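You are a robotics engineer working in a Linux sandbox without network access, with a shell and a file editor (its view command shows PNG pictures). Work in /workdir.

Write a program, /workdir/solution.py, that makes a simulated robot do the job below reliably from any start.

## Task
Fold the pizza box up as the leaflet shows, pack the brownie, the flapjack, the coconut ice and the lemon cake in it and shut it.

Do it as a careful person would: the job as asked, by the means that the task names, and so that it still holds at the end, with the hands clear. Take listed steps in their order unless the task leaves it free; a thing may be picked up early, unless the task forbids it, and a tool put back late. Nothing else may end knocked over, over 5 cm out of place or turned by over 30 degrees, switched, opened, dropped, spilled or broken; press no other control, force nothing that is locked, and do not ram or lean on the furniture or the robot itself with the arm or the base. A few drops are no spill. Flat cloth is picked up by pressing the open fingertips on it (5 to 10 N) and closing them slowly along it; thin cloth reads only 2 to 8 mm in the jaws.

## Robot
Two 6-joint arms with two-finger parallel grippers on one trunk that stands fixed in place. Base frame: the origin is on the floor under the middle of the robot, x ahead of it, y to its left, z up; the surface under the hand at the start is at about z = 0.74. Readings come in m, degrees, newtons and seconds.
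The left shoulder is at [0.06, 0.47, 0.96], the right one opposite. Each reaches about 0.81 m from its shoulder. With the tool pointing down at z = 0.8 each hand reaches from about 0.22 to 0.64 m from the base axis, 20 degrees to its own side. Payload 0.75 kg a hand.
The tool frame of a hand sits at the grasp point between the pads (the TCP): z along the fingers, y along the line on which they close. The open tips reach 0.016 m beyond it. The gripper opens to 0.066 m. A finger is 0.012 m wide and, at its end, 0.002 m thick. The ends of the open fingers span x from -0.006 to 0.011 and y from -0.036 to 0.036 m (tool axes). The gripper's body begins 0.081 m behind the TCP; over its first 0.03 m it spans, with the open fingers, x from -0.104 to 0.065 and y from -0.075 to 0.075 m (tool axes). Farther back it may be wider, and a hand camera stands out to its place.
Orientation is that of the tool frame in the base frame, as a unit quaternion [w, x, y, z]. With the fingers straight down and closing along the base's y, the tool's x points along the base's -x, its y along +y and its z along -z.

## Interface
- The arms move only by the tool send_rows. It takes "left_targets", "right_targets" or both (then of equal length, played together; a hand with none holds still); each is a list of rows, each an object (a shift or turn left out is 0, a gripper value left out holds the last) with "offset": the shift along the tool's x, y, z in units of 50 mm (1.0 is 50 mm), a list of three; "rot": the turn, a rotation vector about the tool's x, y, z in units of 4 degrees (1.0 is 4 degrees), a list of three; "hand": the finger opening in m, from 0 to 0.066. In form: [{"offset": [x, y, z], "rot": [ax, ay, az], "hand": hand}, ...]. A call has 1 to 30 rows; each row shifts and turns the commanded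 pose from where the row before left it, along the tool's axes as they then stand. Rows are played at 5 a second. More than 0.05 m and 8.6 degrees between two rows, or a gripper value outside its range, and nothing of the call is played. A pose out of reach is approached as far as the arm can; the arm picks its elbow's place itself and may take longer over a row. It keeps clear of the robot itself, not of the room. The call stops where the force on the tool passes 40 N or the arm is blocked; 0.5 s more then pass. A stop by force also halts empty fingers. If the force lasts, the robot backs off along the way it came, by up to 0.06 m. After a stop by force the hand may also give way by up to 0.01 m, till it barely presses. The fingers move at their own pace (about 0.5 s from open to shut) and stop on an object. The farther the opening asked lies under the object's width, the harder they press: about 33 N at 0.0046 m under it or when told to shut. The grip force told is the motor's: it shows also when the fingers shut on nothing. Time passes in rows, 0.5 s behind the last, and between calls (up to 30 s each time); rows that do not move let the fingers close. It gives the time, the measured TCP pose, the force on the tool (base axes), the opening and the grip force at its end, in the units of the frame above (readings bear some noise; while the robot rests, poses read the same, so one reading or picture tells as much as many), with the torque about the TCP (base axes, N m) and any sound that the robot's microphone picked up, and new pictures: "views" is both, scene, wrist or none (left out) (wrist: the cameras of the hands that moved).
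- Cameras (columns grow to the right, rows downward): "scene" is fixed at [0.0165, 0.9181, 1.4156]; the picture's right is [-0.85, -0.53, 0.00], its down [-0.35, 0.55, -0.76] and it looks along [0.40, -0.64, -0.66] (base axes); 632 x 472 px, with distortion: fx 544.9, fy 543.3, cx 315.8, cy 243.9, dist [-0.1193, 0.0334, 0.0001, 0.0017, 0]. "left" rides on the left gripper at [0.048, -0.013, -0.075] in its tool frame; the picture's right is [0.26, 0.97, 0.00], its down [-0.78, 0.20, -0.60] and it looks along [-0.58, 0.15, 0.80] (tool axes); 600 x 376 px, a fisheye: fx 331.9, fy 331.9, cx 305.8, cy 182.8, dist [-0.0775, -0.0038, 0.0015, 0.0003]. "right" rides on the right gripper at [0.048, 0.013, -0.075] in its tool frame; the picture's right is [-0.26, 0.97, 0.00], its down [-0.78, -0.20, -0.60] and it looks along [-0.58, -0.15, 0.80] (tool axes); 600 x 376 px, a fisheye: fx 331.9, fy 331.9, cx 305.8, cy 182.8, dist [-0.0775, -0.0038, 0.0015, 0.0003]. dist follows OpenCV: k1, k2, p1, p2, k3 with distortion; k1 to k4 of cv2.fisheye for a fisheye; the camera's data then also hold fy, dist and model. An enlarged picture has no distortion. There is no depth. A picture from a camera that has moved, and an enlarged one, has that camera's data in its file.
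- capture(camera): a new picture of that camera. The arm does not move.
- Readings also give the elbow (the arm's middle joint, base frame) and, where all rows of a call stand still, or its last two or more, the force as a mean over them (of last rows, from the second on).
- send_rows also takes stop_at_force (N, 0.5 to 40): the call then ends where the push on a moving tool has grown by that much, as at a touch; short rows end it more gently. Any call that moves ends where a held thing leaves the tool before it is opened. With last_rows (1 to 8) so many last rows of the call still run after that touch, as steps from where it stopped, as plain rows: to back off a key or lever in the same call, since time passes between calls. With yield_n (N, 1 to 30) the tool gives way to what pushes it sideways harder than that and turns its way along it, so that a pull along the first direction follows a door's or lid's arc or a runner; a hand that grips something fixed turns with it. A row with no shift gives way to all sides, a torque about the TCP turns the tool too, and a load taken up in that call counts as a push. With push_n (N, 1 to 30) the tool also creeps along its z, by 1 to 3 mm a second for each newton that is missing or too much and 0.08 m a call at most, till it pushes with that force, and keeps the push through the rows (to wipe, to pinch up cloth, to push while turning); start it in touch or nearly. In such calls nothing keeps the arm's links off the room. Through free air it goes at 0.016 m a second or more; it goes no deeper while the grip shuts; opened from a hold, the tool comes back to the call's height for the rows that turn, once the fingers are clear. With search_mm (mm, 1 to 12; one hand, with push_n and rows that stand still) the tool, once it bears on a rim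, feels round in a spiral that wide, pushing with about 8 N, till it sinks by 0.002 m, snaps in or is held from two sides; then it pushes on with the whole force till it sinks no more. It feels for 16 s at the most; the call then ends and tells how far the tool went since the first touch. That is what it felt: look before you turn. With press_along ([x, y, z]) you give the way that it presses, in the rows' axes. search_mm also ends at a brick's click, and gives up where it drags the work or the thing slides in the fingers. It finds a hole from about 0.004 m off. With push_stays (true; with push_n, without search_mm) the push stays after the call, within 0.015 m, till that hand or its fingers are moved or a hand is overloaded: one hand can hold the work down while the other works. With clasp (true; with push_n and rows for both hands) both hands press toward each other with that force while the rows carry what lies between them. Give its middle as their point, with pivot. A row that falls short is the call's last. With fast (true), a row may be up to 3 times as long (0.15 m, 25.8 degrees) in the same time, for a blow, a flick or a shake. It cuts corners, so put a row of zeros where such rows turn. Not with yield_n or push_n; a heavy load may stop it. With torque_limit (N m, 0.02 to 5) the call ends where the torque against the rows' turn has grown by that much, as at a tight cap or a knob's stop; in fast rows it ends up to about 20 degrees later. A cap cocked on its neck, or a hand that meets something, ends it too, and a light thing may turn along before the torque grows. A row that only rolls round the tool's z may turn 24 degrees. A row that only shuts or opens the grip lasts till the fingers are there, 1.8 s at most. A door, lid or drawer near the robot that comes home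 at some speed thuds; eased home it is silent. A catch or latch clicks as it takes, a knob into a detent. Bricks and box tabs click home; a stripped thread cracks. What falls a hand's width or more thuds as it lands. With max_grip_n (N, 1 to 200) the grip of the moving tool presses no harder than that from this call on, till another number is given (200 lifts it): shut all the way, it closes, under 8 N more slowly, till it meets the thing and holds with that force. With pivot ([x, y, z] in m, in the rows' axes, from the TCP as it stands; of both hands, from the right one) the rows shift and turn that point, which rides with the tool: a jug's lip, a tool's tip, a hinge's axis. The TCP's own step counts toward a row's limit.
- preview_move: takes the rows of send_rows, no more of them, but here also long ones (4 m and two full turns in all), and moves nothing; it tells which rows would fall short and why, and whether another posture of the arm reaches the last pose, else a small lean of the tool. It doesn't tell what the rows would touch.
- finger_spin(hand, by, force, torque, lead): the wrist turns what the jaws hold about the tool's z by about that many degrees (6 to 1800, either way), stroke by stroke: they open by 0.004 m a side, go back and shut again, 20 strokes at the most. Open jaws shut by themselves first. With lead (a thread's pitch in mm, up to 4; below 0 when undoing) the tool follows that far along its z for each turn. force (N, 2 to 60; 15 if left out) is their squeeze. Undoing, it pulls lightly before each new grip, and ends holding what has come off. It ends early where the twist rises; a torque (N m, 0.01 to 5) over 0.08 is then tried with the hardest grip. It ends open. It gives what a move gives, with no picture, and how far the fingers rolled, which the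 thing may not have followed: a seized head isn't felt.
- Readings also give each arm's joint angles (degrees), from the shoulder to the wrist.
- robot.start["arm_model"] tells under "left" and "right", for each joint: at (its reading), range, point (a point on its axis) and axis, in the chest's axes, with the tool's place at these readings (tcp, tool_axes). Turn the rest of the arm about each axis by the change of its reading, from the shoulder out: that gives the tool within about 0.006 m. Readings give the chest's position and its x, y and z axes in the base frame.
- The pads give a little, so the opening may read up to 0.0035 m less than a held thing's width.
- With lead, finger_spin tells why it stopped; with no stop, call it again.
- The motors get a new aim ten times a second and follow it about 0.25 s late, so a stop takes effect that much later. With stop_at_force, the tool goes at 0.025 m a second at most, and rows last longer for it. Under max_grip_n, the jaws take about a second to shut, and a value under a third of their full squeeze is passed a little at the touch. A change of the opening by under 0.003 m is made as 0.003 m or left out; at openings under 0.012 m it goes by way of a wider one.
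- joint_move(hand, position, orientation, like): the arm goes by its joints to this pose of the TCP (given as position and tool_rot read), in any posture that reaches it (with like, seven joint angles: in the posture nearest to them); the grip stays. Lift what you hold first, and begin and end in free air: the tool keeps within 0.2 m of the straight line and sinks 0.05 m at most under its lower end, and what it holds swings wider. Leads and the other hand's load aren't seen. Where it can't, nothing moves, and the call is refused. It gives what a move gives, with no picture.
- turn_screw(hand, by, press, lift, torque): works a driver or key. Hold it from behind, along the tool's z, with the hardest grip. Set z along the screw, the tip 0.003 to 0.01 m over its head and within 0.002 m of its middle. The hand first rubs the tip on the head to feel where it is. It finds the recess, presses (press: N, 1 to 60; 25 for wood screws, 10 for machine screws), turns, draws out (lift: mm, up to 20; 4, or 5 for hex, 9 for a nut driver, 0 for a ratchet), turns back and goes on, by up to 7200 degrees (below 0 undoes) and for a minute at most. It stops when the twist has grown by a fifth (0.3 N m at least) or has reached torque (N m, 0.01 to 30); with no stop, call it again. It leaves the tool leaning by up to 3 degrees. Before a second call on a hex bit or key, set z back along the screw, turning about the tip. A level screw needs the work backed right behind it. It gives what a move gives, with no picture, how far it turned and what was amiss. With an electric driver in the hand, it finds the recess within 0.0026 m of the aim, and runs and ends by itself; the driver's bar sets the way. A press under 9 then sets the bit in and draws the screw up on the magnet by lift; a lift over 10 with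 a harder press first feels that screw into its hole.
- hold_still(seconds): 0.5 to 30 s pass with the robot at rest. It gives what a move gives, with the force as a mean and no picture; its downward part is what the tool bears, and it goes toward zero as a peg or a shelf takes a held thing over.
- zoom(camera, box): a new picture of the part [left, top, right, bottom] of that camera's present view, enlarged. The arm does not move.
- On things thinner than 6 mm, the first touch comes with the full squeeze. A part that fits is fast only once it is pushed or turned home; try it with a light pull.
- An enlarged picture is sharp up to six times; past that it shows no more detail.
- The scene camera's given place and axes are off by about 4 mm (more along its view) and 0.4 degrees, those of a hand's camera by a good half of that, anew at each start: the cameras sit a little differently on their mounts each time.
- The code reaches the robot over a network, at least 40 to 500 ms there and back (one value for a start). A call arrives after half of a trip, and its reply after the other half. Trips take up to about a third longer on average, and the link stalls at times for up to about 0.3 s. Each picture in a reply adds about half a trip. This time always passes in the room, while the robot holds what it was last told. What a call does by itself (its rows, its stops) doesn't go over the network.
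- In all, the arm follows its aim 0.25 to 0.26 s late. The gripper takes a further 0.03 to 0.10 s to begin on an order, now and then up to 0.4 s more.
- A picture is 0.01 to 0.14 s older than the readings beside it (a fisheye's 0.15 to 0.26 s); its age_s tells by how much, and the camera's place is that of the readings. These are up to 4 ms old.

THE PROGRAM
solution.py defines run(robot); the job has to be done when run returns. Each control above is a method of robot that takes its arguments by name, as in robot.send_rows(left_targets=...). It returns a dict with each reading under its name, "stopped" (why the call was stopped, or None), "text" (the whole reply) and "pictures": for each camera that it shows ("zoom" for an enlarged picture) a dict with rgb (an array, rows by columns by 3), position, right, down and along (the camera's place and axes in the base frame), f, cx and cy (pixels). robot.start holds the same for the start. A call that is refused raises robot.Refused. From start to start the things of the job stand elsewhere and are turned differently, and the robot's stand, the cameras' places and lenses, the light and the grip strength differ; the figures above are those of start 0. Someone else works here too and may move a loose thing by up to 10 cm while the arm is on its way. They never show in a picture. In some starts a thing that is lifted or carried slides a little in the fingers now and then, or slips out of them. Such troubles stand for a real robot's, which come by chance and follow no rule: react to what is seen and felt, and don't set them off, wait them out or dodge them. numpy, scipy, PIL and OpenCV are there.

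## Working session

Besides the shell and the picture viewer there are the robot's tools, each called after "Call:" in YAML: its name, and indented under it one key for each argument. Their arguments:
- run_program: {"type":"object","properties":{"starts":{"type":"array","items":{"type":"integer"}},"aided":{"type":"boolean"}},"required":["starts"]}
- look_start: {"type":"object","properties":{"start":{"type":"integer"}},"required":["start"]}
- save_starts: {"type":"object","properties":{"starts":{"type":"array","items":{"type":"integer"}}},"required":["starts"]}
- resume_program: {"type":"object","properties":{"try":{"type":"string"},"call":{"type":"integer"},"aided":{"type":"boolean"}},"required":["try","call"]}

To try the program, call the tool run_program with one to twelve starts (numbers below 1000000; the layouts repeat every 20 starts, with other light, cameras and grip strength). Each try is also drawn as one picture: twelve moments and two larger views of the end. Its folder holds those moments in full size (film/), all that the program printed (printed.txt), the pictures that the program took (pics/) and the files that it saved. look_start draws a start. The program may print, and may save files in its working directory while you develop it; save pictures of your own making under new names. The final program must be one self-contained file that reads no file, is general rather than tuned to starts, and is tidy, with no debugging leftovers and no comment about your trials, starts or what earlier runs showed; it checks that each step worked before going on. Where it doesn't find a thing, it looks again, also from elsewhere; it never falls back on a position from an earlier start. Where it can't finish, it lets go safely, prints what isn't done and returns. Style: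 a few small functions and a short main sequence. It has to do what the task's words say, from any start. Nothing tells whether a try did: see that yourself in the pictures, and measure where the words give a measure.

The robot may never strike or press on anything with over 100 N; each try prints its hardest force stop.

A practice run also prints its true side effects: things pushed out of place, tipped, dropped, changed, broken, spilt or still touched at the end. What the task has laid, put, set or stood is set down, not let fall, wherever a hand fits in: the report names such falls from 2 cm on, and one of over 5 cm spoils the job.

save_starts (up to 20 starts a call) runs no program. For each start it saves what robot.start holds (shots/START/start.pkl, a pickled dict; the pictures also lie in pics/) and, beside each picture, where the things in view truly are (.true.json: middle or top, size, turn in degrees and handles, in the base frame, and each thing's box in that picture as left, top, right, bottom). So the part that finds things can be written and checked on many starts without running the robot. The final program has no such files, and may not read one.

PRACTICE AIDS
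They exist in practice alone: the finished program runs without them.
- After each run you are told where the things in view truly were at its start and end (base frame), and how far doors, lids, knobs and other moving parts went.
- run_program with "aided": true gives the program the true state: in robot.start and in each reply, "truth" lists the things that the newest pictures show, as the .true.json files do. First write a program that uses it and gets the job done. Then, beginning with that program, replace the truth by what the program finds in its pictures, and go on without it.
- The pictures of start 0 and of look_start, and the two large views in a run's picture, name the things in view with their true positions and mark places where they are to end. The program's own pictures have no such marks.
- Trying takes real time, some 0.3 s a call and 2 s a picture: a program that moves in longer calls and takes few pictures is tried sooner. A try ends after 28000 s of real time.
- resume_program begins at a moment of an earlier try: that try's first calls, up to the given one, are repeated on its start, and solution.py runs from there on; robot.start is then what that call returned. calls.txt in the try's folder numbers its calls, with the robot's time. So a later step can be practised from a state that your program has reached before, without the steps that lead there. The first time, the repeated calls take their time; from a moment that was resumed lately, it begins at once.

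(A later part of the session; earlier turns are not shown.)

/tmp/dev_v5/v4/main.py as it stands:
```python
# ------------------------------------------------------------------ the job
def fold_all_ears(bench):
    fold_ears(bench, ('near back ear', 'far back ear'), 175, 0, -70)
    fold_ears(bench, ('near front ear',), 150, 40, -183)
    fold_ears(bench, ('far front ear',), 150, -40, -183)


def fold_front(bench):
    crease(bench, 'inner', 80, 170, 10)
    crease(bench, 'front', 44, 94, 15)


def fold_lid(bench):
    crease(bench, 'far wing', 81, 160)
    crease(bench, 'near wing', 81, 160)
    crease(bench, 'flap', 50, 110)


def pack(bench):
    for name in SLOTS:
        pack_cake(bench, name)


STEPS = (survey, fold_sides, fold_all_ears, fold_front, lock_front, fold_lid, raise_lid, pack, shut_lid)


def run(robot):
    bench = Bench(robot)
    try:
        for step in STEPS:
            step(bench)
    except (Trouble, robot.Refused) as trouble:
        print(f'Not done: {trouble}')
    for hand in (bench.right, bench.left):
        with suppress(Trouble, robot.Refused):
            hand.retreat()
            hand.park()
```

```bash
cd /workdir; ls; wc -l dev/*.py; cat mk.sh; cat dev/arm.py
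```

```text
__pycache__
cache
dev
lg.sh
mk.sh
pics
runs
shots
show.py
solution.py
start0
sum.sh
tmp
tr.sh
  283 dev/arm.py
   43 dev/cake.py
   67 dev/cal.py
  135 dev/dbg.py
    1 dev/e1.py
   19 dev/e_id.py
    7 dev/e_loc.py
   16 dev/e_run.py
   37 dev/e_s1.py
  116 dev/lid.py
   33 dev/main.py
  317 dev/ops.py
  118 dev/pack.py
  172 dev/room.py
  226 dev/see.py
 1590 total
#!/bin/bash
# mk.sh [extra dev files]: the program, plus e.g. "dbg e1"
cd /workdir; out=""; for f in arm see cake cal room ops lid pack main "$@"; do out="$out dev/$f.py"; done; cat $out > solution.py; python3 -m py_compile solution.py; date
"""Fold the pizza box, pack the four cakes and shut it.

Lengths are in mm and angles in degrees. The world frame is the base frame with z = 0 on the table.
The box frame has its origin in the middle of the box's floor, v toward the lid and u across.
"""
import re
from contextlib import suppress

import cv2
import numpy as np
from scipy import ndimage
from scipy.optimize import least_squares
from scipy.spatial.transform import Rotation

X, Y, Z = np.eye(3)
TABLE = 740.0
DOWN = np.diag([-1.0, 1.0, -1.0])
OPEN = 66.0


class Trouble(Exception):
    """A step that cannot be done."""


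class Stopped(Trouble):
    """A move that was cut short."""


def rot(axis, degrees=1.0):
    return Rotation.from_rotvec(np.multiply.outer(degrees, axis), degrees=True).as_matrix()


def rotvec(R):
    return Rotation.from_matrix(R).as_rotvec(degrees=True)


def sin(degrees):
    return np.sin(np.radians(degrees))


def cos(degrees):
    return np.cos(np.radians(degrees))


def atan(y, x):
    return np.degrees(np.arctan2(y, x))


def norm(v):
    return np.linalg.norm(v, axis=-1)


def vec(*values):
    return np.array(values, float)


# ------------------------------------------------------------------ arms
UPPER, FORE, WRIST = np.hypot(60, 300), 300.0, 199.7
TIP = vec(2.5, 0, 16)
FLANGE = np.array([[0, 0, 1], [0, 1, 0], [-1, 0, 0.0]])
LIMITS = np.array([[-175, 175], [-102, 68], [24, 176], [-172, 172], [8, 124], [-172, 172.0]])
NEUTRAL = vec(0, 0, 90, 0, 60, 0)
STIFFNESS = vec(43, 265, 227, 10, 60, 10)
SAG = vec(0, 2.3, 2.0, 5, 4, 0)


def tool(yaw, lean=0, toward=0):
    """Fingers down, turned by `yaw`, with the wrist leaning toward the compass direction `toward`."""
    return rot(vec(-sin(toward), cos(toward), 0), lean) @ rot(Z, yaw) @ DOWN


def shoulder(side):
    return vec(60, 470 * side, 960 - TABLE)


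def kinematics(side, q):
    """The point between the fingertips, the tool's axes, and each joint's axis and place."""
    p, R, joints = shoulder(side), np.eye(3), []
    links = (0 * X, vec(60, 0, 300), 0 * X, FORE * X, 0 * X, WRIST * X + FLANGE @ TIP)
    for axis, angle, link in zip((-side * Z, Y, Y, -side * X, Y, -side * X), q - vec(0, 0, 90, 0, 0, 0), links):
        joints.append((R @ axis, p))
        R = R @ rot(axis, angle)
        p = p + R @ link
    return p, R @ FLANGE, np.array(joints)


def posture(side, p, R, near=NEUTRAL):
    """The joint angles that put the fingertips at p with axes R, with the wrist's rolls nearest to `near`."""
    w = p - R @ (TIP + WRIST * Z) - shoulder(side)
    d = np.minimum(norm(w), UPPER + FORE - 1e-3)
    heading, rise = atan(w[..., 1], w[..., 0]), atan(w[..., 2], norm(w[..., :2]))
    a = np.degrees(np.arccos((UPPER ** 2 + d ** 2 - FORE ** 2) / (2 * UPPER * d)))
    b = np.degrees(np.arccos((FORE ** 2 + d ** 2 - UPPER ** 2) / (2 * FORE * d)))
    M = (rot(Y, rise - b) @ rot(Z, -heading) @ R @ FLANGE.T).T
    q = np.stack([-side * heading, 90 - rise - a - atan(60, 300), a + b + atan(60, 300), -side * atan(M[0, 1], -M[0, 2]),
                  atan(np.hypot(M[0, 1], M[0, 2]), M[0, 0]), -side * atan(M[1, 0], M[2, 0])], -1)
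    return near + (q - near + 180) % 360 - 180


def slack(q):
    """Degrees left to the nearest joint limit or to a straight wrist."""
    return np.minimum(q - LIMITS[:, 0], LIMITS[:, 1] - q).min(-1)


def hull(gap):
    """The outermost points of a hand, from its fingertips' middle in tool axes."""
    half = [(26, gap / 2 + 26, -71), (-30, gap / 2 + 26, -71), (16, 75, -88), (-20, 75, -88), (16, 75, -114),
            (-20, 75, -114), (63, 28, -86), (63, 28, -110), (-110, 22, -105), (-114, 22, -150), (0, 35, -216)]
    return np.array(half + [(x, -y, z) for x, y, z in half])


def push(force, lever=0 * X):
    """The load of a force (N) that the hand is to exert at `lever` from the fingertips' middle."""
    return np.r_[force, np.cross(lever, force) / 1000]


FREE = push(0 * X)


class Hand:
    """One arm, commanded in true poses: joint offsets, sag, friction and softness are allowed for.

    A waypoint is (fingertips' middle, tool axes, opening, load), with the load as `push` gives it."""

    def __init__(self, robot, name):
        self.robot, self.name, self.side = robot, name, 1 if name == 'left' else -1
        self.offsets, self.mount_error, self.gains = np.zeros(6), np.zeros(6), np.ones(3)
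        self.opening, self.parked, self.height, self.other = OPEN, False, 110, None
        self.read(robot.start)
        picture, (p, R, _) = robot.start['pictures'][name], kinematics(self.side, self.q)
        axes = np.transpose([picture['right'], picture['down'], picture['along']])
        self.mount = (R.T @ (1000 * np.array(picture['position']) - TABLE * Z - p),
                      R.T @ Rotation.from_matrix(axes).as_matrix())
        self.sync()

    def read(self, reply):
        get = lambda key: np.array(reply[f'{self.name}_{key}'])
        R = Rotation.from_quat(get('tool_rot'), scalar_first=True).as_matrix()
        self.q = posture(self.side, 1000 * get('position') - TABLE * Z + R @ TIP, R, np.delete(get('joint angles'), 2))
        self.reply, self.force, self.moment = reply, get('ft_force'), get('moment')
        self.gap, self.squeeze = 1000 * get('opening'), get('gripper_force')

    def sync(self):
        """Command the pose that the arm is in, so that the rows have a known pose to count from."""
        self.aim, self.target, self.load, self.lead, self.trim = self.q, self.q, FREE, np.zeros(6), np.zeros(6)
        self.sent = self.q + self.give(self.q, FREE)[0]
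        p, R, _ = kinematics(self.side, self.sent)
        with suppress(self.robot.Refused):
            self.read(self.robot.joint_move(
                hand=self.name, position=list((p - R @ TIP + TABLE * Z) / 1000), like=list(np.insert(self.sent, 2, 0)),
                orientation=list(Rotation.from_matrix(R).as_quat(scalar_first=True))))

    def give(self, q, load):
        """How far each joint must be commanded past q to bear the arm and the load, and the play of its friction."""
        p, R, joints = kinematics(self.side, q)
        tip, mass = (np.cross(joints[:, 0], point - joints[:, 1]) / 1000 for point in (p, p - 116 * R[:, 2]))
        bend = np.degrees(np.c_[tip, joints[:, 0]] @ load / STIFFNESS)
        return SAG * mass[:, 2] + bend, vec(0.23, 1.58 * abs(mass[1, 2]), 0.45, 0.17, 0.13, 0.3)

    def pose(self):
        return kinematics(self.side, self.q + self.offsets)[:2]

    def goal(self):
        return kinematics(self.side, self.aim + self.offsets)[:2]

    def camera(self, q, offsets, mount_error):
        p, R, _ = kinematics(self.side, q + offsets)
        return p + R @ (self.mount[0] + mount_error[:3]), R @ rot(mount_error[3:]) @ self.mount[1]

    def rows(self, q, opening, load):
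        """One row to the joint angles q, or two where one would be too long."""
        give, play = self.give(q, load)
        self.lead = np.clip(self.lead + 7 * (q + self.trim - self.target), -play, play)
        self.target = q + self.trim
        p0, R0, _ = kinematics(self.side, self.sent)
        self.aim, self.load, self.sent = q, load, q + give + self.trim + self.lead
        p1, R1, _ = kinematics(self.side, self.sent)
        shift, turn = R0.T @ (p1 - R1 @ TIP - p0 + R0 @ TIP), rotvec(R0.T @ R1)
        n = int(max(norm(shift) / 49, norm(turn) / 8.5)) + 1
        grip = {} if opening is None else {'hand': float(np.clip(opening, 0, OPEN)) / 1000}
        self.opening = self.opening if opening is None else opening
        return [{'offset': list(shift @ rot(turn, i / n) / 50 / n), 'rot': list(turn / 4 / n), **grip} for i in range(n)]

    def steps(self, waypoints, step):
        """Joint angles, opening and load for each row along straight lines through the waypoints."""
        q, p0, R0, g0, f0 = self.aim + self.offsets, *self.goal(), self.opening, self.load
        for p, R, g, f in waypoints:
            r, t = rotvec(R @ R0.T), 0
            dt = full = 1 / np.ceil(max(norm(p - p0) / step, norm(r) / 7.6, norm(f - f0) / 3.5, 0.1))
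            while t < 1 - 1e-6:
                s = min(1, t + dt)
                then = posture(self.side, p0 + s * (p - p0), rot(r, s) @ R0, q)
                if slack(then - self.offsets) < min(0, slack(q - self.offsets) - 0.5):
                    raise Stopped(f'the {self.name} arm cannot reach far enough')
                if abs(then - q).max() > 16:
                    dt /= 2
                    continue
                q, t, dt = then, s, min(full, 2 * dt)
                yield q - self.offsets, None if g is None else g0 + s * (g - g0), f0 + s * (f - f0)
            p0, R0, g0, f0 = p, R, g0 if g is None else g, f

    def play(self, steps, **options):
        """Play the steps, going on after a slip in the fingers; tells whether there was none."""
        steps, self.parked = list(steps), False
        rows = [(i, row) for i, step in enumerate(steps) for row in self.rows(*step)]
        for first in range(0, len(rows), 30):
            owners, targets = zip(*rows[first:first + 30])
            reply = self.robot.send_rows(**{self.name + '_targets': list(targets)}, **options)
            self.read(reply)
            if reply['stopped'] or 'out of reach' in reply['text']:
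                self.sync()
                if f'{self.other.name} hand' in (reply['stopped'] or ''):
                    self.other.read(reply)
                    self.other.sync()
                slip = re.search(r'(?:row (\d+).*)?held thing left', reply['stopped'] or '')
                if not slip:
                    raise Stopped(f'the {self.name} arm was held up')
                self.play(steps[owners[int(slip[1] or 0) - 1]:], **options)
                return False
        if norm(self.load[:3]) > 12 and norm(self.force) < 4:
            self.sync()
            raise Stopped(f'the {self.name} hand presses on nothing')
        return True

    def move(self, *waypoints, step=35, **options):
        return self.play(self.steps(waypoints, step), **options)

    def go(self, p, R=None, opening=None, load=FREE, **options):
        return self.move((p, self.goal()[1] if R is None else R, opening, load), **options)

    def grip(self, opening, newtons):
        return self.play([(self.aim, opening, self.load)], max_grip_n=newtons)

    def travel(self, p, R, opening=None, height=None):
        """Go up, swing across above the work by the joints, and go down to p."""
        (here, attitude), height = self.goal(), height or self.height
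        steps = list(self.steps([(vec(*here[:2], height), attitude, None, FREE)], 40)) if here[2] < height - 5 else []
        start = (steps[-1][0] if steps else self.aim) + self.offsets
        end = posture(self.side, vec(*p[:2], max(height, p[2])), R)
        if slack(end - self.offsets) < 0:
            raise Stopped(f'the {self.name} arm cannot reach far enough')
        way = [kinematics(self.side, q) for q in np.linspace(start, end, 11)]
        pace = max(max(norm(a[0] - b[0]) / 42, norm(rotvec(a[1].T @ b[1])) / 7.8) for a, b in zip(way, way[1:]))
        for q in np.linspace(start, end, int(max(10 * pace, abs(end - start).max() / 16)) + 2)[1:]:
            point, axes, _ = kinematics(self.side, q)
            steps.append((posture(self.side, vec(*point[:2], max(height, point[2])), axes, q) - self.offsets, opening, FREE))
        self.trim = np.zeros(6)
        self.play(steps)
        if norm(self.pose()[0] - self.goal()[0]) > 12:
            self.sync()
            self.play(steps[-1:])
        if p[2] < height:
            self.go(p, R)

    def park(self):
        if not self.parked:
            self.travel(vec(280, 410 * self.side, 240 + 30 * self.side), tool(0), OPEN, max(140, self.height, self.goal()[0][2]))
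            self.parked = True

    def retreat(self):
        """Ease the grip, and draw back and up out of whatever the hand was doing."""
        p, R = self.pose()
        if p[2] < 110:
            with suppress(Stopped):
                self.go(p, R)
                self.grip(min(OPEN, self.gap + 28), 200)
            with suppress(Stopped):
                self.move(*[(p - 15 * R[:, 2] + z * Z, R, None, FREE) for z in (0, 115 - p[2])])

    def settle(self, tolerance=2):
        """Correct what is left between the hand and its goal."""
        for _ in range(3):
            (p, _), (goal, R) = self.pose(), self.goal()
            if norm(goal - p) < tolerance:
                return
            self.trim = self.trim + posture(self.side, goal + 0.7 * (goal - p), R, self.aim) - self.offsets - self.aim
            self.play([(self.aim, None, self.load)])

    def look(self):
        self.play([(self.aim, None, self.load)])
        return View(self.robot.capture(camera=self.name)['pictures'][self.name], self)
```

```bash
cd /workdir; cat dev/ops.py
```

```text
# ------------------------------------------------------------------ creasing a panel with one hand
WIDTH = {'side': 51.5, 'wing': 44.4, 'flap': 42.5, 'inner': 55.4, 'front': 58.5}
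LEEWAY = {'side': 55, 'wing': 30}
EARS = ('near back ear', 'far back ear', 'near front ear', 'far front ear')


def springback(angle):
    """The angle at which a crease rests after it has been folded to `angle`."""
    return max(0, 0.58 * (angle - 12))


class Straddle:
    """A hand astride a crease: one fingertip, `inside` from it, pins the card while the other works the panel."""

    def __init__(self, hand, box, name, shift, twist):
        _, (u, v), outward, _ = PANELS['top' if name == 'inner' else name]
        self.hand, self.crease, self.out = hand, box.at(u, v + shift, 3), box.axes() @ vec(cos(outward), sin(outward), 0)
        self.upright, self.twist = tool(box.place[2] - (90 if outward % 180 == 0 else 0)), twist
        self.width, self.rest = WIDTH[name.split()[-1]], max(0, box.folds[name])
        self.rolled, self.reached = name == 'front', self.rest
        self.detour = 10 * self.out * (self.rolled and self.rest < 15)
        self.inside = min(40, 62 - self.width * cos(self.rest) - 0.06 * self.rest)
        self.force, self.wanted, self.extra, self.lean, self.lag = 0 * Z, 18 * Z, Z - self.out, 0, 0

    def way(self):
        """The hand's course through a pass, under a usual load."""
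        course = ((-3, OPEN), (12, 60), (20, 58), (28, 54), (36, 46), (45, 20))
        return [(*self.at(lean, gap)[:3], push(-24 * Z - 6 * self.out)) for lean, gap in course]

    def at(self, lean, gap, opening=None, z=0):
        """The waypoint at a lean toward the card's middle. A sideways twist keeps the wrist from straightening."""
        twist, lean = self.twist * np.clip(lean - 16, 0, 18), lean + self.lag
        n = self.out * cos(lean) + Z * sin(lean)
        anchor = self.crease - self.inside * self.out + (z + 6 * abs(sin(twist))) * Z
        return (anchor + n * gap / 2, rot(n, twist) @ rot(np.cross(self.out, Z), lean) @ self.upright,
                gap if opening is None else opening, push(self.force, -n * gap / 2))

    def slid(self):
        """How far the pinning fingertip has gone inward, with the card or over it."""
        p, R = self.hand.pose()
        return (self.crease - p + R[:, 1] * np.sign(R[:, 1] @ self.out) * self.hand.gap / 2) @ self.out - self.inside

    def step(self, press, drag, lean, gap, opening, squeeze):
        """Go to a lean, pressing down and dragging inward, with corrections for how the last step ended."""
        hand, slid, n = self.hand, self.slid(), self.hand.pose()[1][:, 1]
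        wanted = press * Z + max(0, min(drag, 0.36 * hand.force[2]) - 0.3 * max(0, slid - 4)) * self.out
        self.extra = np.clip(self.extra + (0.3, 0.3, 0.5) * (self.wanted - hand.force), (-7, -7, -9), (7, 7, 11))
        self.wanted, self.force = wanted, -wanted - self.extra
        self.lag = np.clip(self.lag + 0.5 * (self.lean - np.degrees(np.arctan(n[2] / (n @ self.out)))), -4, 4) * (lean > 5)
        self.lean = lean
        return hand.move(self.at(lean, gap, opening, np.clip(slid, 0, 12) * sin(lean)), step=8, max_grip_n=squeeze)

    def share(self):
        """The part of the press that the pinning fingertip bears."""
        hand = self.hand
        turning = 1000 * hand.moment @ np.cross(Z, self.out) + TIP[2] * hand.force @ self.out
        return 0.5 + turning / (hand.gap * max(hand.force[2], 5))

    def land(self):
        """Set both fingertips down, the outer one as low as it will go."""
        self.hand.travel(*self.at(0, OPEN, z=110)[:3])
        self.lean = -3.7 if self.rest < 4 else -2
        p, *rest = self.at(self.lean, OPEN, z=self.width * sin(self.rest) + 8)
        self.hand.move(*[(p + self.detour + z * Z, *rest) for z in (55, 0) if self.detour.any()], (p, *rest))
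        self.hand.settle(2.5)
        way, self.force = self.at(self.lean, OPEN), -14 * Z
        self.hand.move(way, self.at(self.lean, OPEN), step=15)
        while self.share() < 0.2 and self.lean < 0:
            self.step(20, 0, self.lean + 0.35, OPEN, OPEN, 6)

    def rise(self, lean):
        """The panel's angle less the hand's lean, while the panel's edge stays where it met the finger."""
        return np.degrees(np.arcsin(min(0.75, sin(self.rest) + self.inside / self.width * sin(lean))))

    def span(self, lean):
        return self.inside * cos(lean) + self.width * cos(self.rise(lean))

    def least(self, angle, lean):
        """The fingers' gap at which the panel stands at `angle`."""
        if angle - lean < 86:
            return self.inside * cos(lean) + self.width * cos(angle + 4 - lean)
        return self.inside * sin(angle) / sin(angle - lean)

    def angle(self):
        """How far the panel is folded, going by the fingers' gap."""
        angles = np.arange(self.lean, 175.0)
        return np.interp(-self.hand.gap, [-self.least(angle, self.lean) for angle in angles], angles)

    def pinched(self, angle):
        """Lean over with the panel's edge between the fingers; tells whether the edge stayed with them."""
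        hand, firm = self.hand, np.interp(self.rest + 5 * self.rolled, (3, 4, 9), (1, 0.5, 0))
        for lean in (self.lean + 0.7, 0, 2, 6, 10, 14, 19, 25, 31) if firm > 0.7 else (2, 8, 15, 22, 29, 36, 41, 45):
            hold = firm * np.interp(lean, (-3, 0, 2, 6, 19, 31), (0.1, 0.35, 0.75, 1, 1, 0.8))
            squeeze = 7.5 - lean / 10 + 11 * hold
            gap, least = hand.gap + self.span(lean) - self.span(self.lean), self.least(angle, lean) if lean > 9 else 0
            held = self.step(22 + 8.5 * firm, max(min(4, lean / 4), 12 * hold), lean,
                             max(least, gap - 0.5), max(least - 1, gap - 3 - squeeze / 4), squeeze)
            if not held or self.rise(lean) < 22 and hand.gap < gap - 2.5 - squeeze / 8 and lean > 2:
                return False
            self.reached = lean + self.rise(lean) + 2 if self.rise(lean) < 22 else self.angle()
            if self.reached > angle - 4 or lean > 25 and self.inside + self.slid() < 5:
                return False
        return firm < 0.7

    def fold(self, angle):
        """Pinch the panel's edge, lean the hand and close it, till the panel is at `angle` or goes no farther."""
        hand, least = self.hand, self.least(angle, 45)
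        self.land()
        self.step(20, 0, self.lean, 62, 60, 6)
        hand.grip(54, 6)
        if not self.pinched(angle):
            return
        while self.reached < angle - 4 and self.rise(45) > 31:
            gap = hand.gap
            self.step(24, 4, 45, max(least, gap - 5), max(least - 2, gap - 7), 5 if gap > 0.75 * self.inside else 14)
            self.reached = self.angle()
            if hand.gap > gap - 1 or self.inside + self.slid() < 5:
                return

    def pull(self, distance):
        """Draw the box outward with the pinning fingertip, which catches in the crease of the half-raised panel."""
        self.land()
        self.force = 4 * self.out - 10 * Z
        start = self.at(6, OPEN)
        self.crease = self.crease + (distance + self.inside) * self.out
        self.hand.move(start, self.at(6, OPEN), step=8)
        self.force = 0 * Z
        self.hand.move(self.at(6, OPEN, z=4), self.at(6, OPEN, z=100))

    def leave(self):
        """Let the panel spring back while the card is still pinned, then lift off."""
        hand = self.hand
        self.force, self.lag, gap = -10 * Z, 0, hand.gap
        hand.move(self.at(self.lean, gap, hand.opening))
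        hand.move(self.at(self.lean, gap + 3), self.at(self.lean / 2, OPEN, max(gap + 3, OPEN - 12)), self.at(1, OPEN),
                  step=12, max_grip_n=200)
        self.force = 0 * Z
        p, *rest = self.at(1, OPEN, z=4)
        hand.move((p, *rest), *[(p - 8 * self.rolled * self.out + z * Z, *rest) for z in (10, 100)])


def straddles(bench, name):
    leeway = LEEWAY.get(name.split()[-1], 0)
    return {(shift, twist): [(bench.left, Straddle(bench.left, bench.box, name, shift, twist).way())]
            for shift in (0, -leeway, leeway) for twist in (0, 1, -1)}


def crease(bench, name, enough, angle, dwell=0):
    """Fold a panel over to `angle`, pass by pass, till it rests at `enough` degrees or more."""
    box, (_, (u, v), outward, _) = bench.box, PANELS[name]
    viewpoint = lambda out: (u + out * cos(outward), v + out * sin(outward), -90 * (outward % 180 == 0))

    def done():
        if 0 < box.folds[name] < 22:
            bench.look_over(*viewpoint(-110))
        if box.folds[name] > 55:
            bench.inspect(*viewpoint(-80))
        if box.folds[name] < 60:
            bench.inspect(*viewpoint(10))
        return box.folds[name] >= enough

    def step():
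        straddle = Straddle(bench.left, box, name, *bench.prepare(lambda: straddles(bench, name), *viewpoint(10)))
        room = lambda place: min(bench.rooms(straddles(bench, name), place[None]).max(), bench.box_room(place[None])[0])
        farther = box.place + 45 * straddle.out
        if straddle.rest > 8 and room(box.place) < min(0, room(farther) - 5):
            straddle.pull(45)
            box.place = farther
            return
        with suppress(Stopped):
            straddle.fold(angle)
        rest = max(straddle.rest, springback(straddle.reached))
        box.expect(name, rest, 3 + 0.35 * (rest - straddle.rest))
        box.doubts.update({ear: 7 for ear in EARS if PANELS[ear][0] == name and straddle.reached > 100})
        if name == 'front' and straddle.reached > 75:
            box.expect('inner', 74, 3)
        if dwell and straddle.reached > angle - 25:
            bench.robot.hold_still(seconds=dwell)
        straddle.leave()

    bench.persist(f'the {name} panel is not folded', done, step, 12)


def fold_sides(bench):
    room = lambda name: min(ENOUGH, bench.room(straddles(bench, name)))
    for name in sorted(('far side', 'near side'), key=room, reverse=True):
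        crease(bench, name, 75, 139, 15)


# ------------------------------------------------------------------ the ears and the front
def pin_way(box, u, v, z):
    """The shut fingertips coming down on the box, their broad way across it."""
    return [(box.at(u, v, z + height), tool(box.place[2], 28, box.place[2] - 90), 0, FREE) for height in (45, 8, 1)]


def pin(hand, way, newtons):
    hand.travel(*way[0][:3])
    hand.move(way[1])
    hand.settle(2)
    hand.move(way[2], (*way[2][:3], push(-newtons * Z)))


def unpin(hand):
    p, R = hand.goal()
    hand.move((p, R, None, FREE), (p + 15 * Z, R, None, FREE), (p - 90 * R[:, 2], R, None, FREE))


def ear_point(box, name, fold, side=90, opening=0, rise=0):
    """The left hand on an ear's faces, with the ear and its side folded that far."""
    su, sv = np.sign(PANELS[name][1])
    bent, turn = Box(box.place, {**box.folds, PANELS[name][0]: side, name: fold}), box.place[2] + su * sv * fold
    return bent.point(name, su * 121, sv * 135) + rise * Z, tool(turn - 90 * su * sv, 12, turn + 90), opening, FREE


def fold_ear(bench, name, angle, dwell):
    """Turn an ear in to `angle` with the left hand, while the right one pins the card."""
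    box, left, (su, sv) = bench.box, bench.left, np.sign(PANELS[name][1])
    viewpoint, rest = (-45 * su, 95 * sv, 90 * su - 90), springback(angle) + 4
    pinning = lambda: pin_way(box, -62 * su * (sv < 0), -184, 3)
    turning = lambda first, last: [ear_point(box, name, fold) for fold in np.linspace(first, last, 9)]

    def done():
        bench.inspect(*viewpoint)
        return box.folds[name] > rest - 14

    def step():
        bench.prepare(lambda: {0: [(bench.right, pinning()), (left, turning(0, angle))]}, *viewpoint)
        start, side = box.folds[name], box.folds[PANELS[name][0]]
        left.travel(*ear_point(box, name, start, side, 36, 45)[:3])
        pin(bench.right, pinning(), 15)
        left.move(ear_point(box, name, start, side, 36))
        left.settle()
        left.grip(0, 20)
        box.expect(name, rest, 12)
        left.move(*turning(start, angle))
        bench.robot.hold_still(seconds=dwell)
        left.move(*turning(angle, rest + 8))
        left.move(ear_point(box, name, rest, 85, 26), ear_point(box, name, rest, 85, 26, 45), max_grip_n=200)
        unpin(bench.right)

    bench.persist(f'the {name} is not folded in', done, step, 4)


def roll_point(box, inner, z, gap, press=0):
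    """The left hand across the front wall, with the finger inside the box at v = `inner`."""
    return box.at(30, inner - gap / 2, z), tool(box.place[2], 11, box.place[2]), gap, push(-press * Z)


def roll_over(hand, box):
    """With the front wall half up, push the inner wall down over the ears and pinch the two walls together."""
    at = lambda *values: roll_point(box, *values)
    _, v, z = (box.point('inner', 0, -184) - box.at(0, 0)) @ box.axes()
    hand.travel(*at(v - 2, 108, 52)[:3])
    hand.move(at(v - 2, max(z, 64) + 8, 52), at(min(v + 8, -74), max(z, 66) - 6, 50), at(-74, 60, 48, 4), step=12)
    hand.move(at(-60, 54, 44, 10), at(-52, 53, 44, 14), step=6)
    for _ in range(4):
        hand.move(at(-56, 58, 42, 2), at(-58, 58, 40, 2), step=4)
        hand.move(at(-62, 44, 36, 5), at(-68, 36, 28, 10), step=5, max_grip_n=14)
        if hand.pose()[0][2] < 44:
            break
    hand.move(at(-76, 26, 19, 10), at(-82, 20, 11, 6), step=5, max_grip_n=14)
    hand.grip(0, 20)
    hand.move((*at(-83, 19, 10)[:2], None, push(-6 * Z)))
    hand.grip(0, 8)
    return 4 < hand.gap < 17


def press_way(box):
    """The right hand's shut fingertips coming down on the front wall's top."""
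    R = tool(box.place[2] + 90, 22, box.place[2] + 175)
    return [(box.at(-58, v, z) - back * R[:, 2], R, 0, FREE)
            for v, z, back in ((-220, 110, 40), (-84, 110, 40), (-84, 66, 0), (-84, 56, 0))]


def press_top(hand, box):
    """Press on the front wall's top, harder and harder, till both tabs have clicked into their slots."""
    hand.travel(*press_way(box)[0][:3])
    hand.move(press_way(box)[1])
    hand.look().follow(box, 0, 0)
    away, above, near, on = press_way(box)
    hand.move(near)
    hand.settle(1.5)
    clicks = 0
    with suppress(Stopped):
        for newtons in (8, 16, 22, 26, 30, 33, 36):
            hand.move((*on[:3], push(-newtons * Z)))
            clicks += hand.reply['text'].count('click')
            if clicks >= 2:
                break
    hand.move(near, above, away)
    return clicks >= 2


def lock_front(bench):
    box, left = bench.box, bench.left
    ways = lambda: [(bench.right, press_way(box)), (left, [roll_point(box, -90, 100, 52), roll_point(box, -82, 19, 11)])]

    def done():
        bench.inspect(0, -70)
        return box.folds['front'] > 82 and box.folds['top'] > 50

    def step():
        bench.prepare(lambda: {0: ways()}, 0, -70)
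        box.expect('front', box.folds['front'], 12)
        if not roll_over(left, box):
            raise Stopped('the inner wall has not rolled over')
        for name, fold in {'front': 90, 'top': 79, 'inner': 100, 'near side': 89, 'far side': 89,
                           'near front ear': 90, 'far front ear': 90}.items():
            box.expect(name, fold, 3)
        if not press_top(bench.right, box):
            box.expect('front', 70, 15)
        left.grip(30, 200)
        left.go(box.at(30, -88, 115))

    bench.persist('the inner wall is not locked', done, step, 4)
```

```bash
cd /workdir; cat dev/room.py dev/main.py
```

```text
# ------------------------------------------------------------------ finding room
CELL = 5.0
XS, YS = np.arange(60, 860, CELL), np.arange(-520, 920, CELL)
CELLS = np.stack(np.meshgrid(XS, YS, [0.0], indexing='ij'), -1)[:, :, 0]
PLACES = np.mgrid[240:481:10, 20:441:14, -32:33:8].reshape(3, -1).T.astype(float)
HANDY_PLACE = vec(370, 160, 0)
ENOUGH, AMPLE = 7, 20


class Table:
    """Where the slab lies, where the table's near edge is, and how far back it is clear at each y."""

    def __init__(self, views, box, cakes):
        bare = box.covers(box.at(0, 0, 1e5), CELLS.reshape(-1, 3)).reshape(CELLS.shape[:2])
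        for view in views:
            bare |= (view.sample(view.warmth, view.project(CELLS), 0) < -0.055) & (norm(CELLS - view.eye) < 3 * view.eye[2])
        bare = ndimage.binary_closing(bare, iterations=2)
        slab = ~bare & (np.min([norm(CELLS[..., :2] - cake[:2]) for cake in cakes], 0) < 90)
        run = np.zeros(bare.shape)
        for i in range(len(XS)):
            run[i] = (run[i - 1] + CELL) * (bare[i] | slab[i])
        rows = run.max(0) > 200
        ends = XS[run.argmax(0)]
        self.near = np.percentile((ends - run.max(0))[rows], 30) + CELL
        self.far = ndimage.minimum_filter1d(np.interp(YS, YS[rows], ends[rows]), 5)
        self.slab = CELL * (ndimage.distance_transform_edt(~slab) - ndimage.distance_transform_edt(slab))

    def off_slab(self, points):
        cells = np.array([points[..., 0] - XS[0], points[..., 1] - YS[0]]) / CELL
        return ndimage.map_coordinates(self.slab, cells[..., None], order=1, mode='nearest')[..., 0]

    def clearance(self, points):
        """How far the points are from the leaflet and the other things at the back, and from the slab."""
        x, y, z = np.moveaxis(points, -1, 0)
        return np.minimum(np.interp(y, YS, self.far) + LEAFLET_SLOPE * z - x, np.maximum(self.off_slab(points), z - 30))


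def off_platform(points):
    """How far the points are from the platform that the arms stand on."""
    return np.maximum(points[..., 0] - 175, np.maximum(points[..., 2] - 100, 20 - points[..., 2]))


class Bench:
    """The two hands, the box, the cakes and the table, as far as they are known."""

    def __init__(self, robot):
        self.robot, self.left, self.right = robot, Hand(robot, 'left'), Hand(robot, 'right')
        self.left.other, self.right.other = self.right, self.left
        self.box = self.cakes = self.table = None

    def moved(self, points, places):
        """Where the points would be if they went with the box to each of the places."""
        turns = rot(Z, places[:, 2] - self.box.place[2])
        return (points - self.box.at(0, 0)) @ turns.transpose(0, 2, 1) + (places * (1, 1, 0))[:, None]

    def box_room(self, places):
        points = self.moved(self.box.edges(Z)[0][::5], places)
        corners = self.moved(np.array([self.box.at(-86.5, v) for v in (-90, 90)]), places)
        return np.minimum(np.minimum(self.table.clearance(points), off_platform(points) + 10).min(1),
                          corners[..., 0].min(1) - self.table.near) + 5

    def hand_room(self, hand, way, places):
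        """The least room that the hand has along the way, in mm, with a degree of a joint's range as 1.5 mm."""
        q, room, turns = NEUTRAL, np.inf, rot(Z, places[:, 2] - self.box.place[2])
        for p, R, gap, load in way:
            shape = np.r_[[0 * X, Y * gap / 2, -Y * gap / 2], hull(gap)]
            points, joints = self.moved(p + shape @ R.T, places), posture(hand.side, p, R)
            q = posture(hand.side, points[:, 0], turns @ R, q)
            true, read = (kinematics(hand.side, joints + k * (hand.give(joints, load)[0] - hand.offsets)) for k in (0, 1))
            drift = read[0] - true[0] + shape @ (read[1] - true[1]).T
            room = np.minimum(room, np.min([
                1.5 * slack(q - hand.offsets), self.table.clearance(points[:, 3:]).min(1),
                off_platform(points[:, 3:] + drift[3:]).min(1), off_platform(points[:, 3:]).min(1) + 4,
                points[:, :3, 0].min(1) - self.table.near + 100 * (p[2] > 12)], 0))
        return room

    def rooms(self, options, places):
        """The room for each option, a list of (hand, way), at each place; the earlier options are preferred."""
        return np.array([np.minimum(AMPLE, np.min([self.hand_room(*part, places) for part in option], 0)) - 0.5 * i
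                         for i, option in enumerate(options.values())])

    def room(self, options):
        return self.rooms(options, self.box.place[None]).max()

    def choose(self, options):
        return list(options)[self.rooms(options, self.box.place[None]).argmax()]

    def look_over(self, u, v, turn=-90):
        """Look at the box from above the point (u, v), or at the same part of it from as near as the left hand can go."""
        self.right.park()
        self.left.height = max(110, self.box.top() + 35)
        p, yaw = self.box.at(u, v, max(125, self.left.height)), self.box.place[2] + turn
        target = p + 70 * vec(cos(yaw), sin(yaw), 0)
        poses = [(spot, tool(atan(*(target - spot)[1::-1]) + swerve), OPEN, FREE)
                 for spot in np.linspace(p, vec(310, 280, p[2] + 40), 7) for swerve in (0, 30, -30)]
        self.left.travel(*poses[self.choose({i: [(self.left, [pose])] for i, pose in enumerate(poses)})][:3])
        return self.left.look().follow(self.box)

    def inspect(self, u, v, turn=-90):
        """See how the box lies; if it is not where it was, search for it from higher up."""
        for du, dv, y, yaw in ((0, 0, 0, 0), (-40, 40, 100, -90), (40, 70, -60, 40), (0, -50, 160, -30)):
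            if self.look_over(u + du, v + dv, turn):
                return
            self.left.travel(vec(290, max(160, self.box.place[1] + 70 + y), max(240, self.left.height)), tool(yaw), OPEN)
            self.box.doubts = {name: max(doubt, 10) for name, doubt in self.box.doubts.items()}
            self.left.look().follow(self.box, 130, 45)
        raise Trouble('the box is not to be seen clearly')

    def handles(self):
        """The ways to take the box by a standing side."""
        box = self.box
        return {(name, turn): [(self.left, [(box.point(name, u, 0), tool(box.place[2] + turn), 34, FREE)])]
                for name, u in (('near side', -115), ('far side', 115)) for turn in (-90, 90) if box.folds[name] > 50}

    def carry(self, way, place):
        """Slide the box to a new place by the side that `way` leads to."""
        hand, box, (p, R, opening, _) = self.left, self.box, way[0]
        hand.travel(p + 50 * Z, R, opening)
        hand.go(p, R)
        hand.grip(0, 28)
        places = np.linspace(box.place, place, 5)[1:]
        hand.move(*[(point[0], rot(Z, yaw - box.place[2]) @ R, None, FREE)
                    for point, yaw in zip(self.moved(p[None], places), places[:, 2])], step=20)
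        box.place = place.copy()
        hand.grip(22, 200)
        hand.go(hand.goal()[0] + 50 * Z)

    def arrange(self, options):
        """Slide the box to a better place if none of the options has room where it is; tells whether it was moved."""
        room = lambda places: np.minimum(self.rooms(options, places).max(0), self.box_room(places))
        here, handles = self.box.place[None], self.handles()
        if room(here)[0] >= ENOUGH - 4 or not handles:
            return False
        path = [here + t * (PLACES - here) for t in (0.25, 0.5, 0.75, 1)]
        clear = np.min([self.box_room(places) for places in path], 0) > min(ENOUGH, self.box_room(here)[0] - 3)
        reach = np.minimum(self.rooms(handles, here), np.min([self.rooms(handles, places) for places in path], 0))
        worth = np.where(clear & (reach.max(0) > 0), room(PLACES), -np.inf)
        best = np.argmax(worth - 0.025 * norm((PLACES - HANDY_PLACE) * (1, 1, 4)))
        if worth[best] < room(here)[0] + 4:
            return False
        self.carry(list(handles.values())[reach[:, best].argmax()][0][1], PLACES[best])
        return True

    def prepare(self, options, *viewpoint):
        """Bring the box to where one of options() has room, and return the key of the option to use."""
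        for _ in range(2):
            if not self.arrange(options()):
                break
            self.inspect(*viewpoint)
        return self.choose(options())

    def withdraw(self):
        """Let go with both hands and park them, whichever can go first."""
        self.right.retreat()
        self.left.retreat()
        for hand in (self.right, self.left, self.right):
            with suppress(Stopped):
                hand.park()

    def persist(self, what, done, step, tries):
        """Repeat a step till done() sees that it has worked; after a stop the hands draw back first."""
        for tries_left in range(tries, -1, -1):
            try:
                if done():
                    return
                if tries_left:
                    step()
            except Stopped:
                self.withdraw()
        raise Trouble(what)


# ------------------------------------------------------------------ the job
def fold_ears(bench):
    for name in EARS:
        fold_ear(bench, name, *(163, 20) if 'back' in name else (142, 3))


def fold_front(bench):
    crease(bench, 'inner', 80, 170, 10)
    crease(bench, 'front', 44, 94, 15)


def fold_lid(bench):
    crease(bench, 'far wing', 81, 160)
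    crease(bench, 'near wing', 81, 160)
    crease(bench, 'flap', 50, 110)


def pack(bench):
    for name in SLOTS:
        pack_cake(bench, name)


STEPS = (survey, fold_sides, fold_ears, fold_front, lock_front, fold_lid, raise_lid, pack, shut_lid)


def run(robot):
    bench = Bench(robot)
    try:
        for step in STEPS:
            step(bench)
    except (Trouble, robot.Refused) as trouble:
        print(f'Not done: {trouble}')
    bench.withdraw()
```

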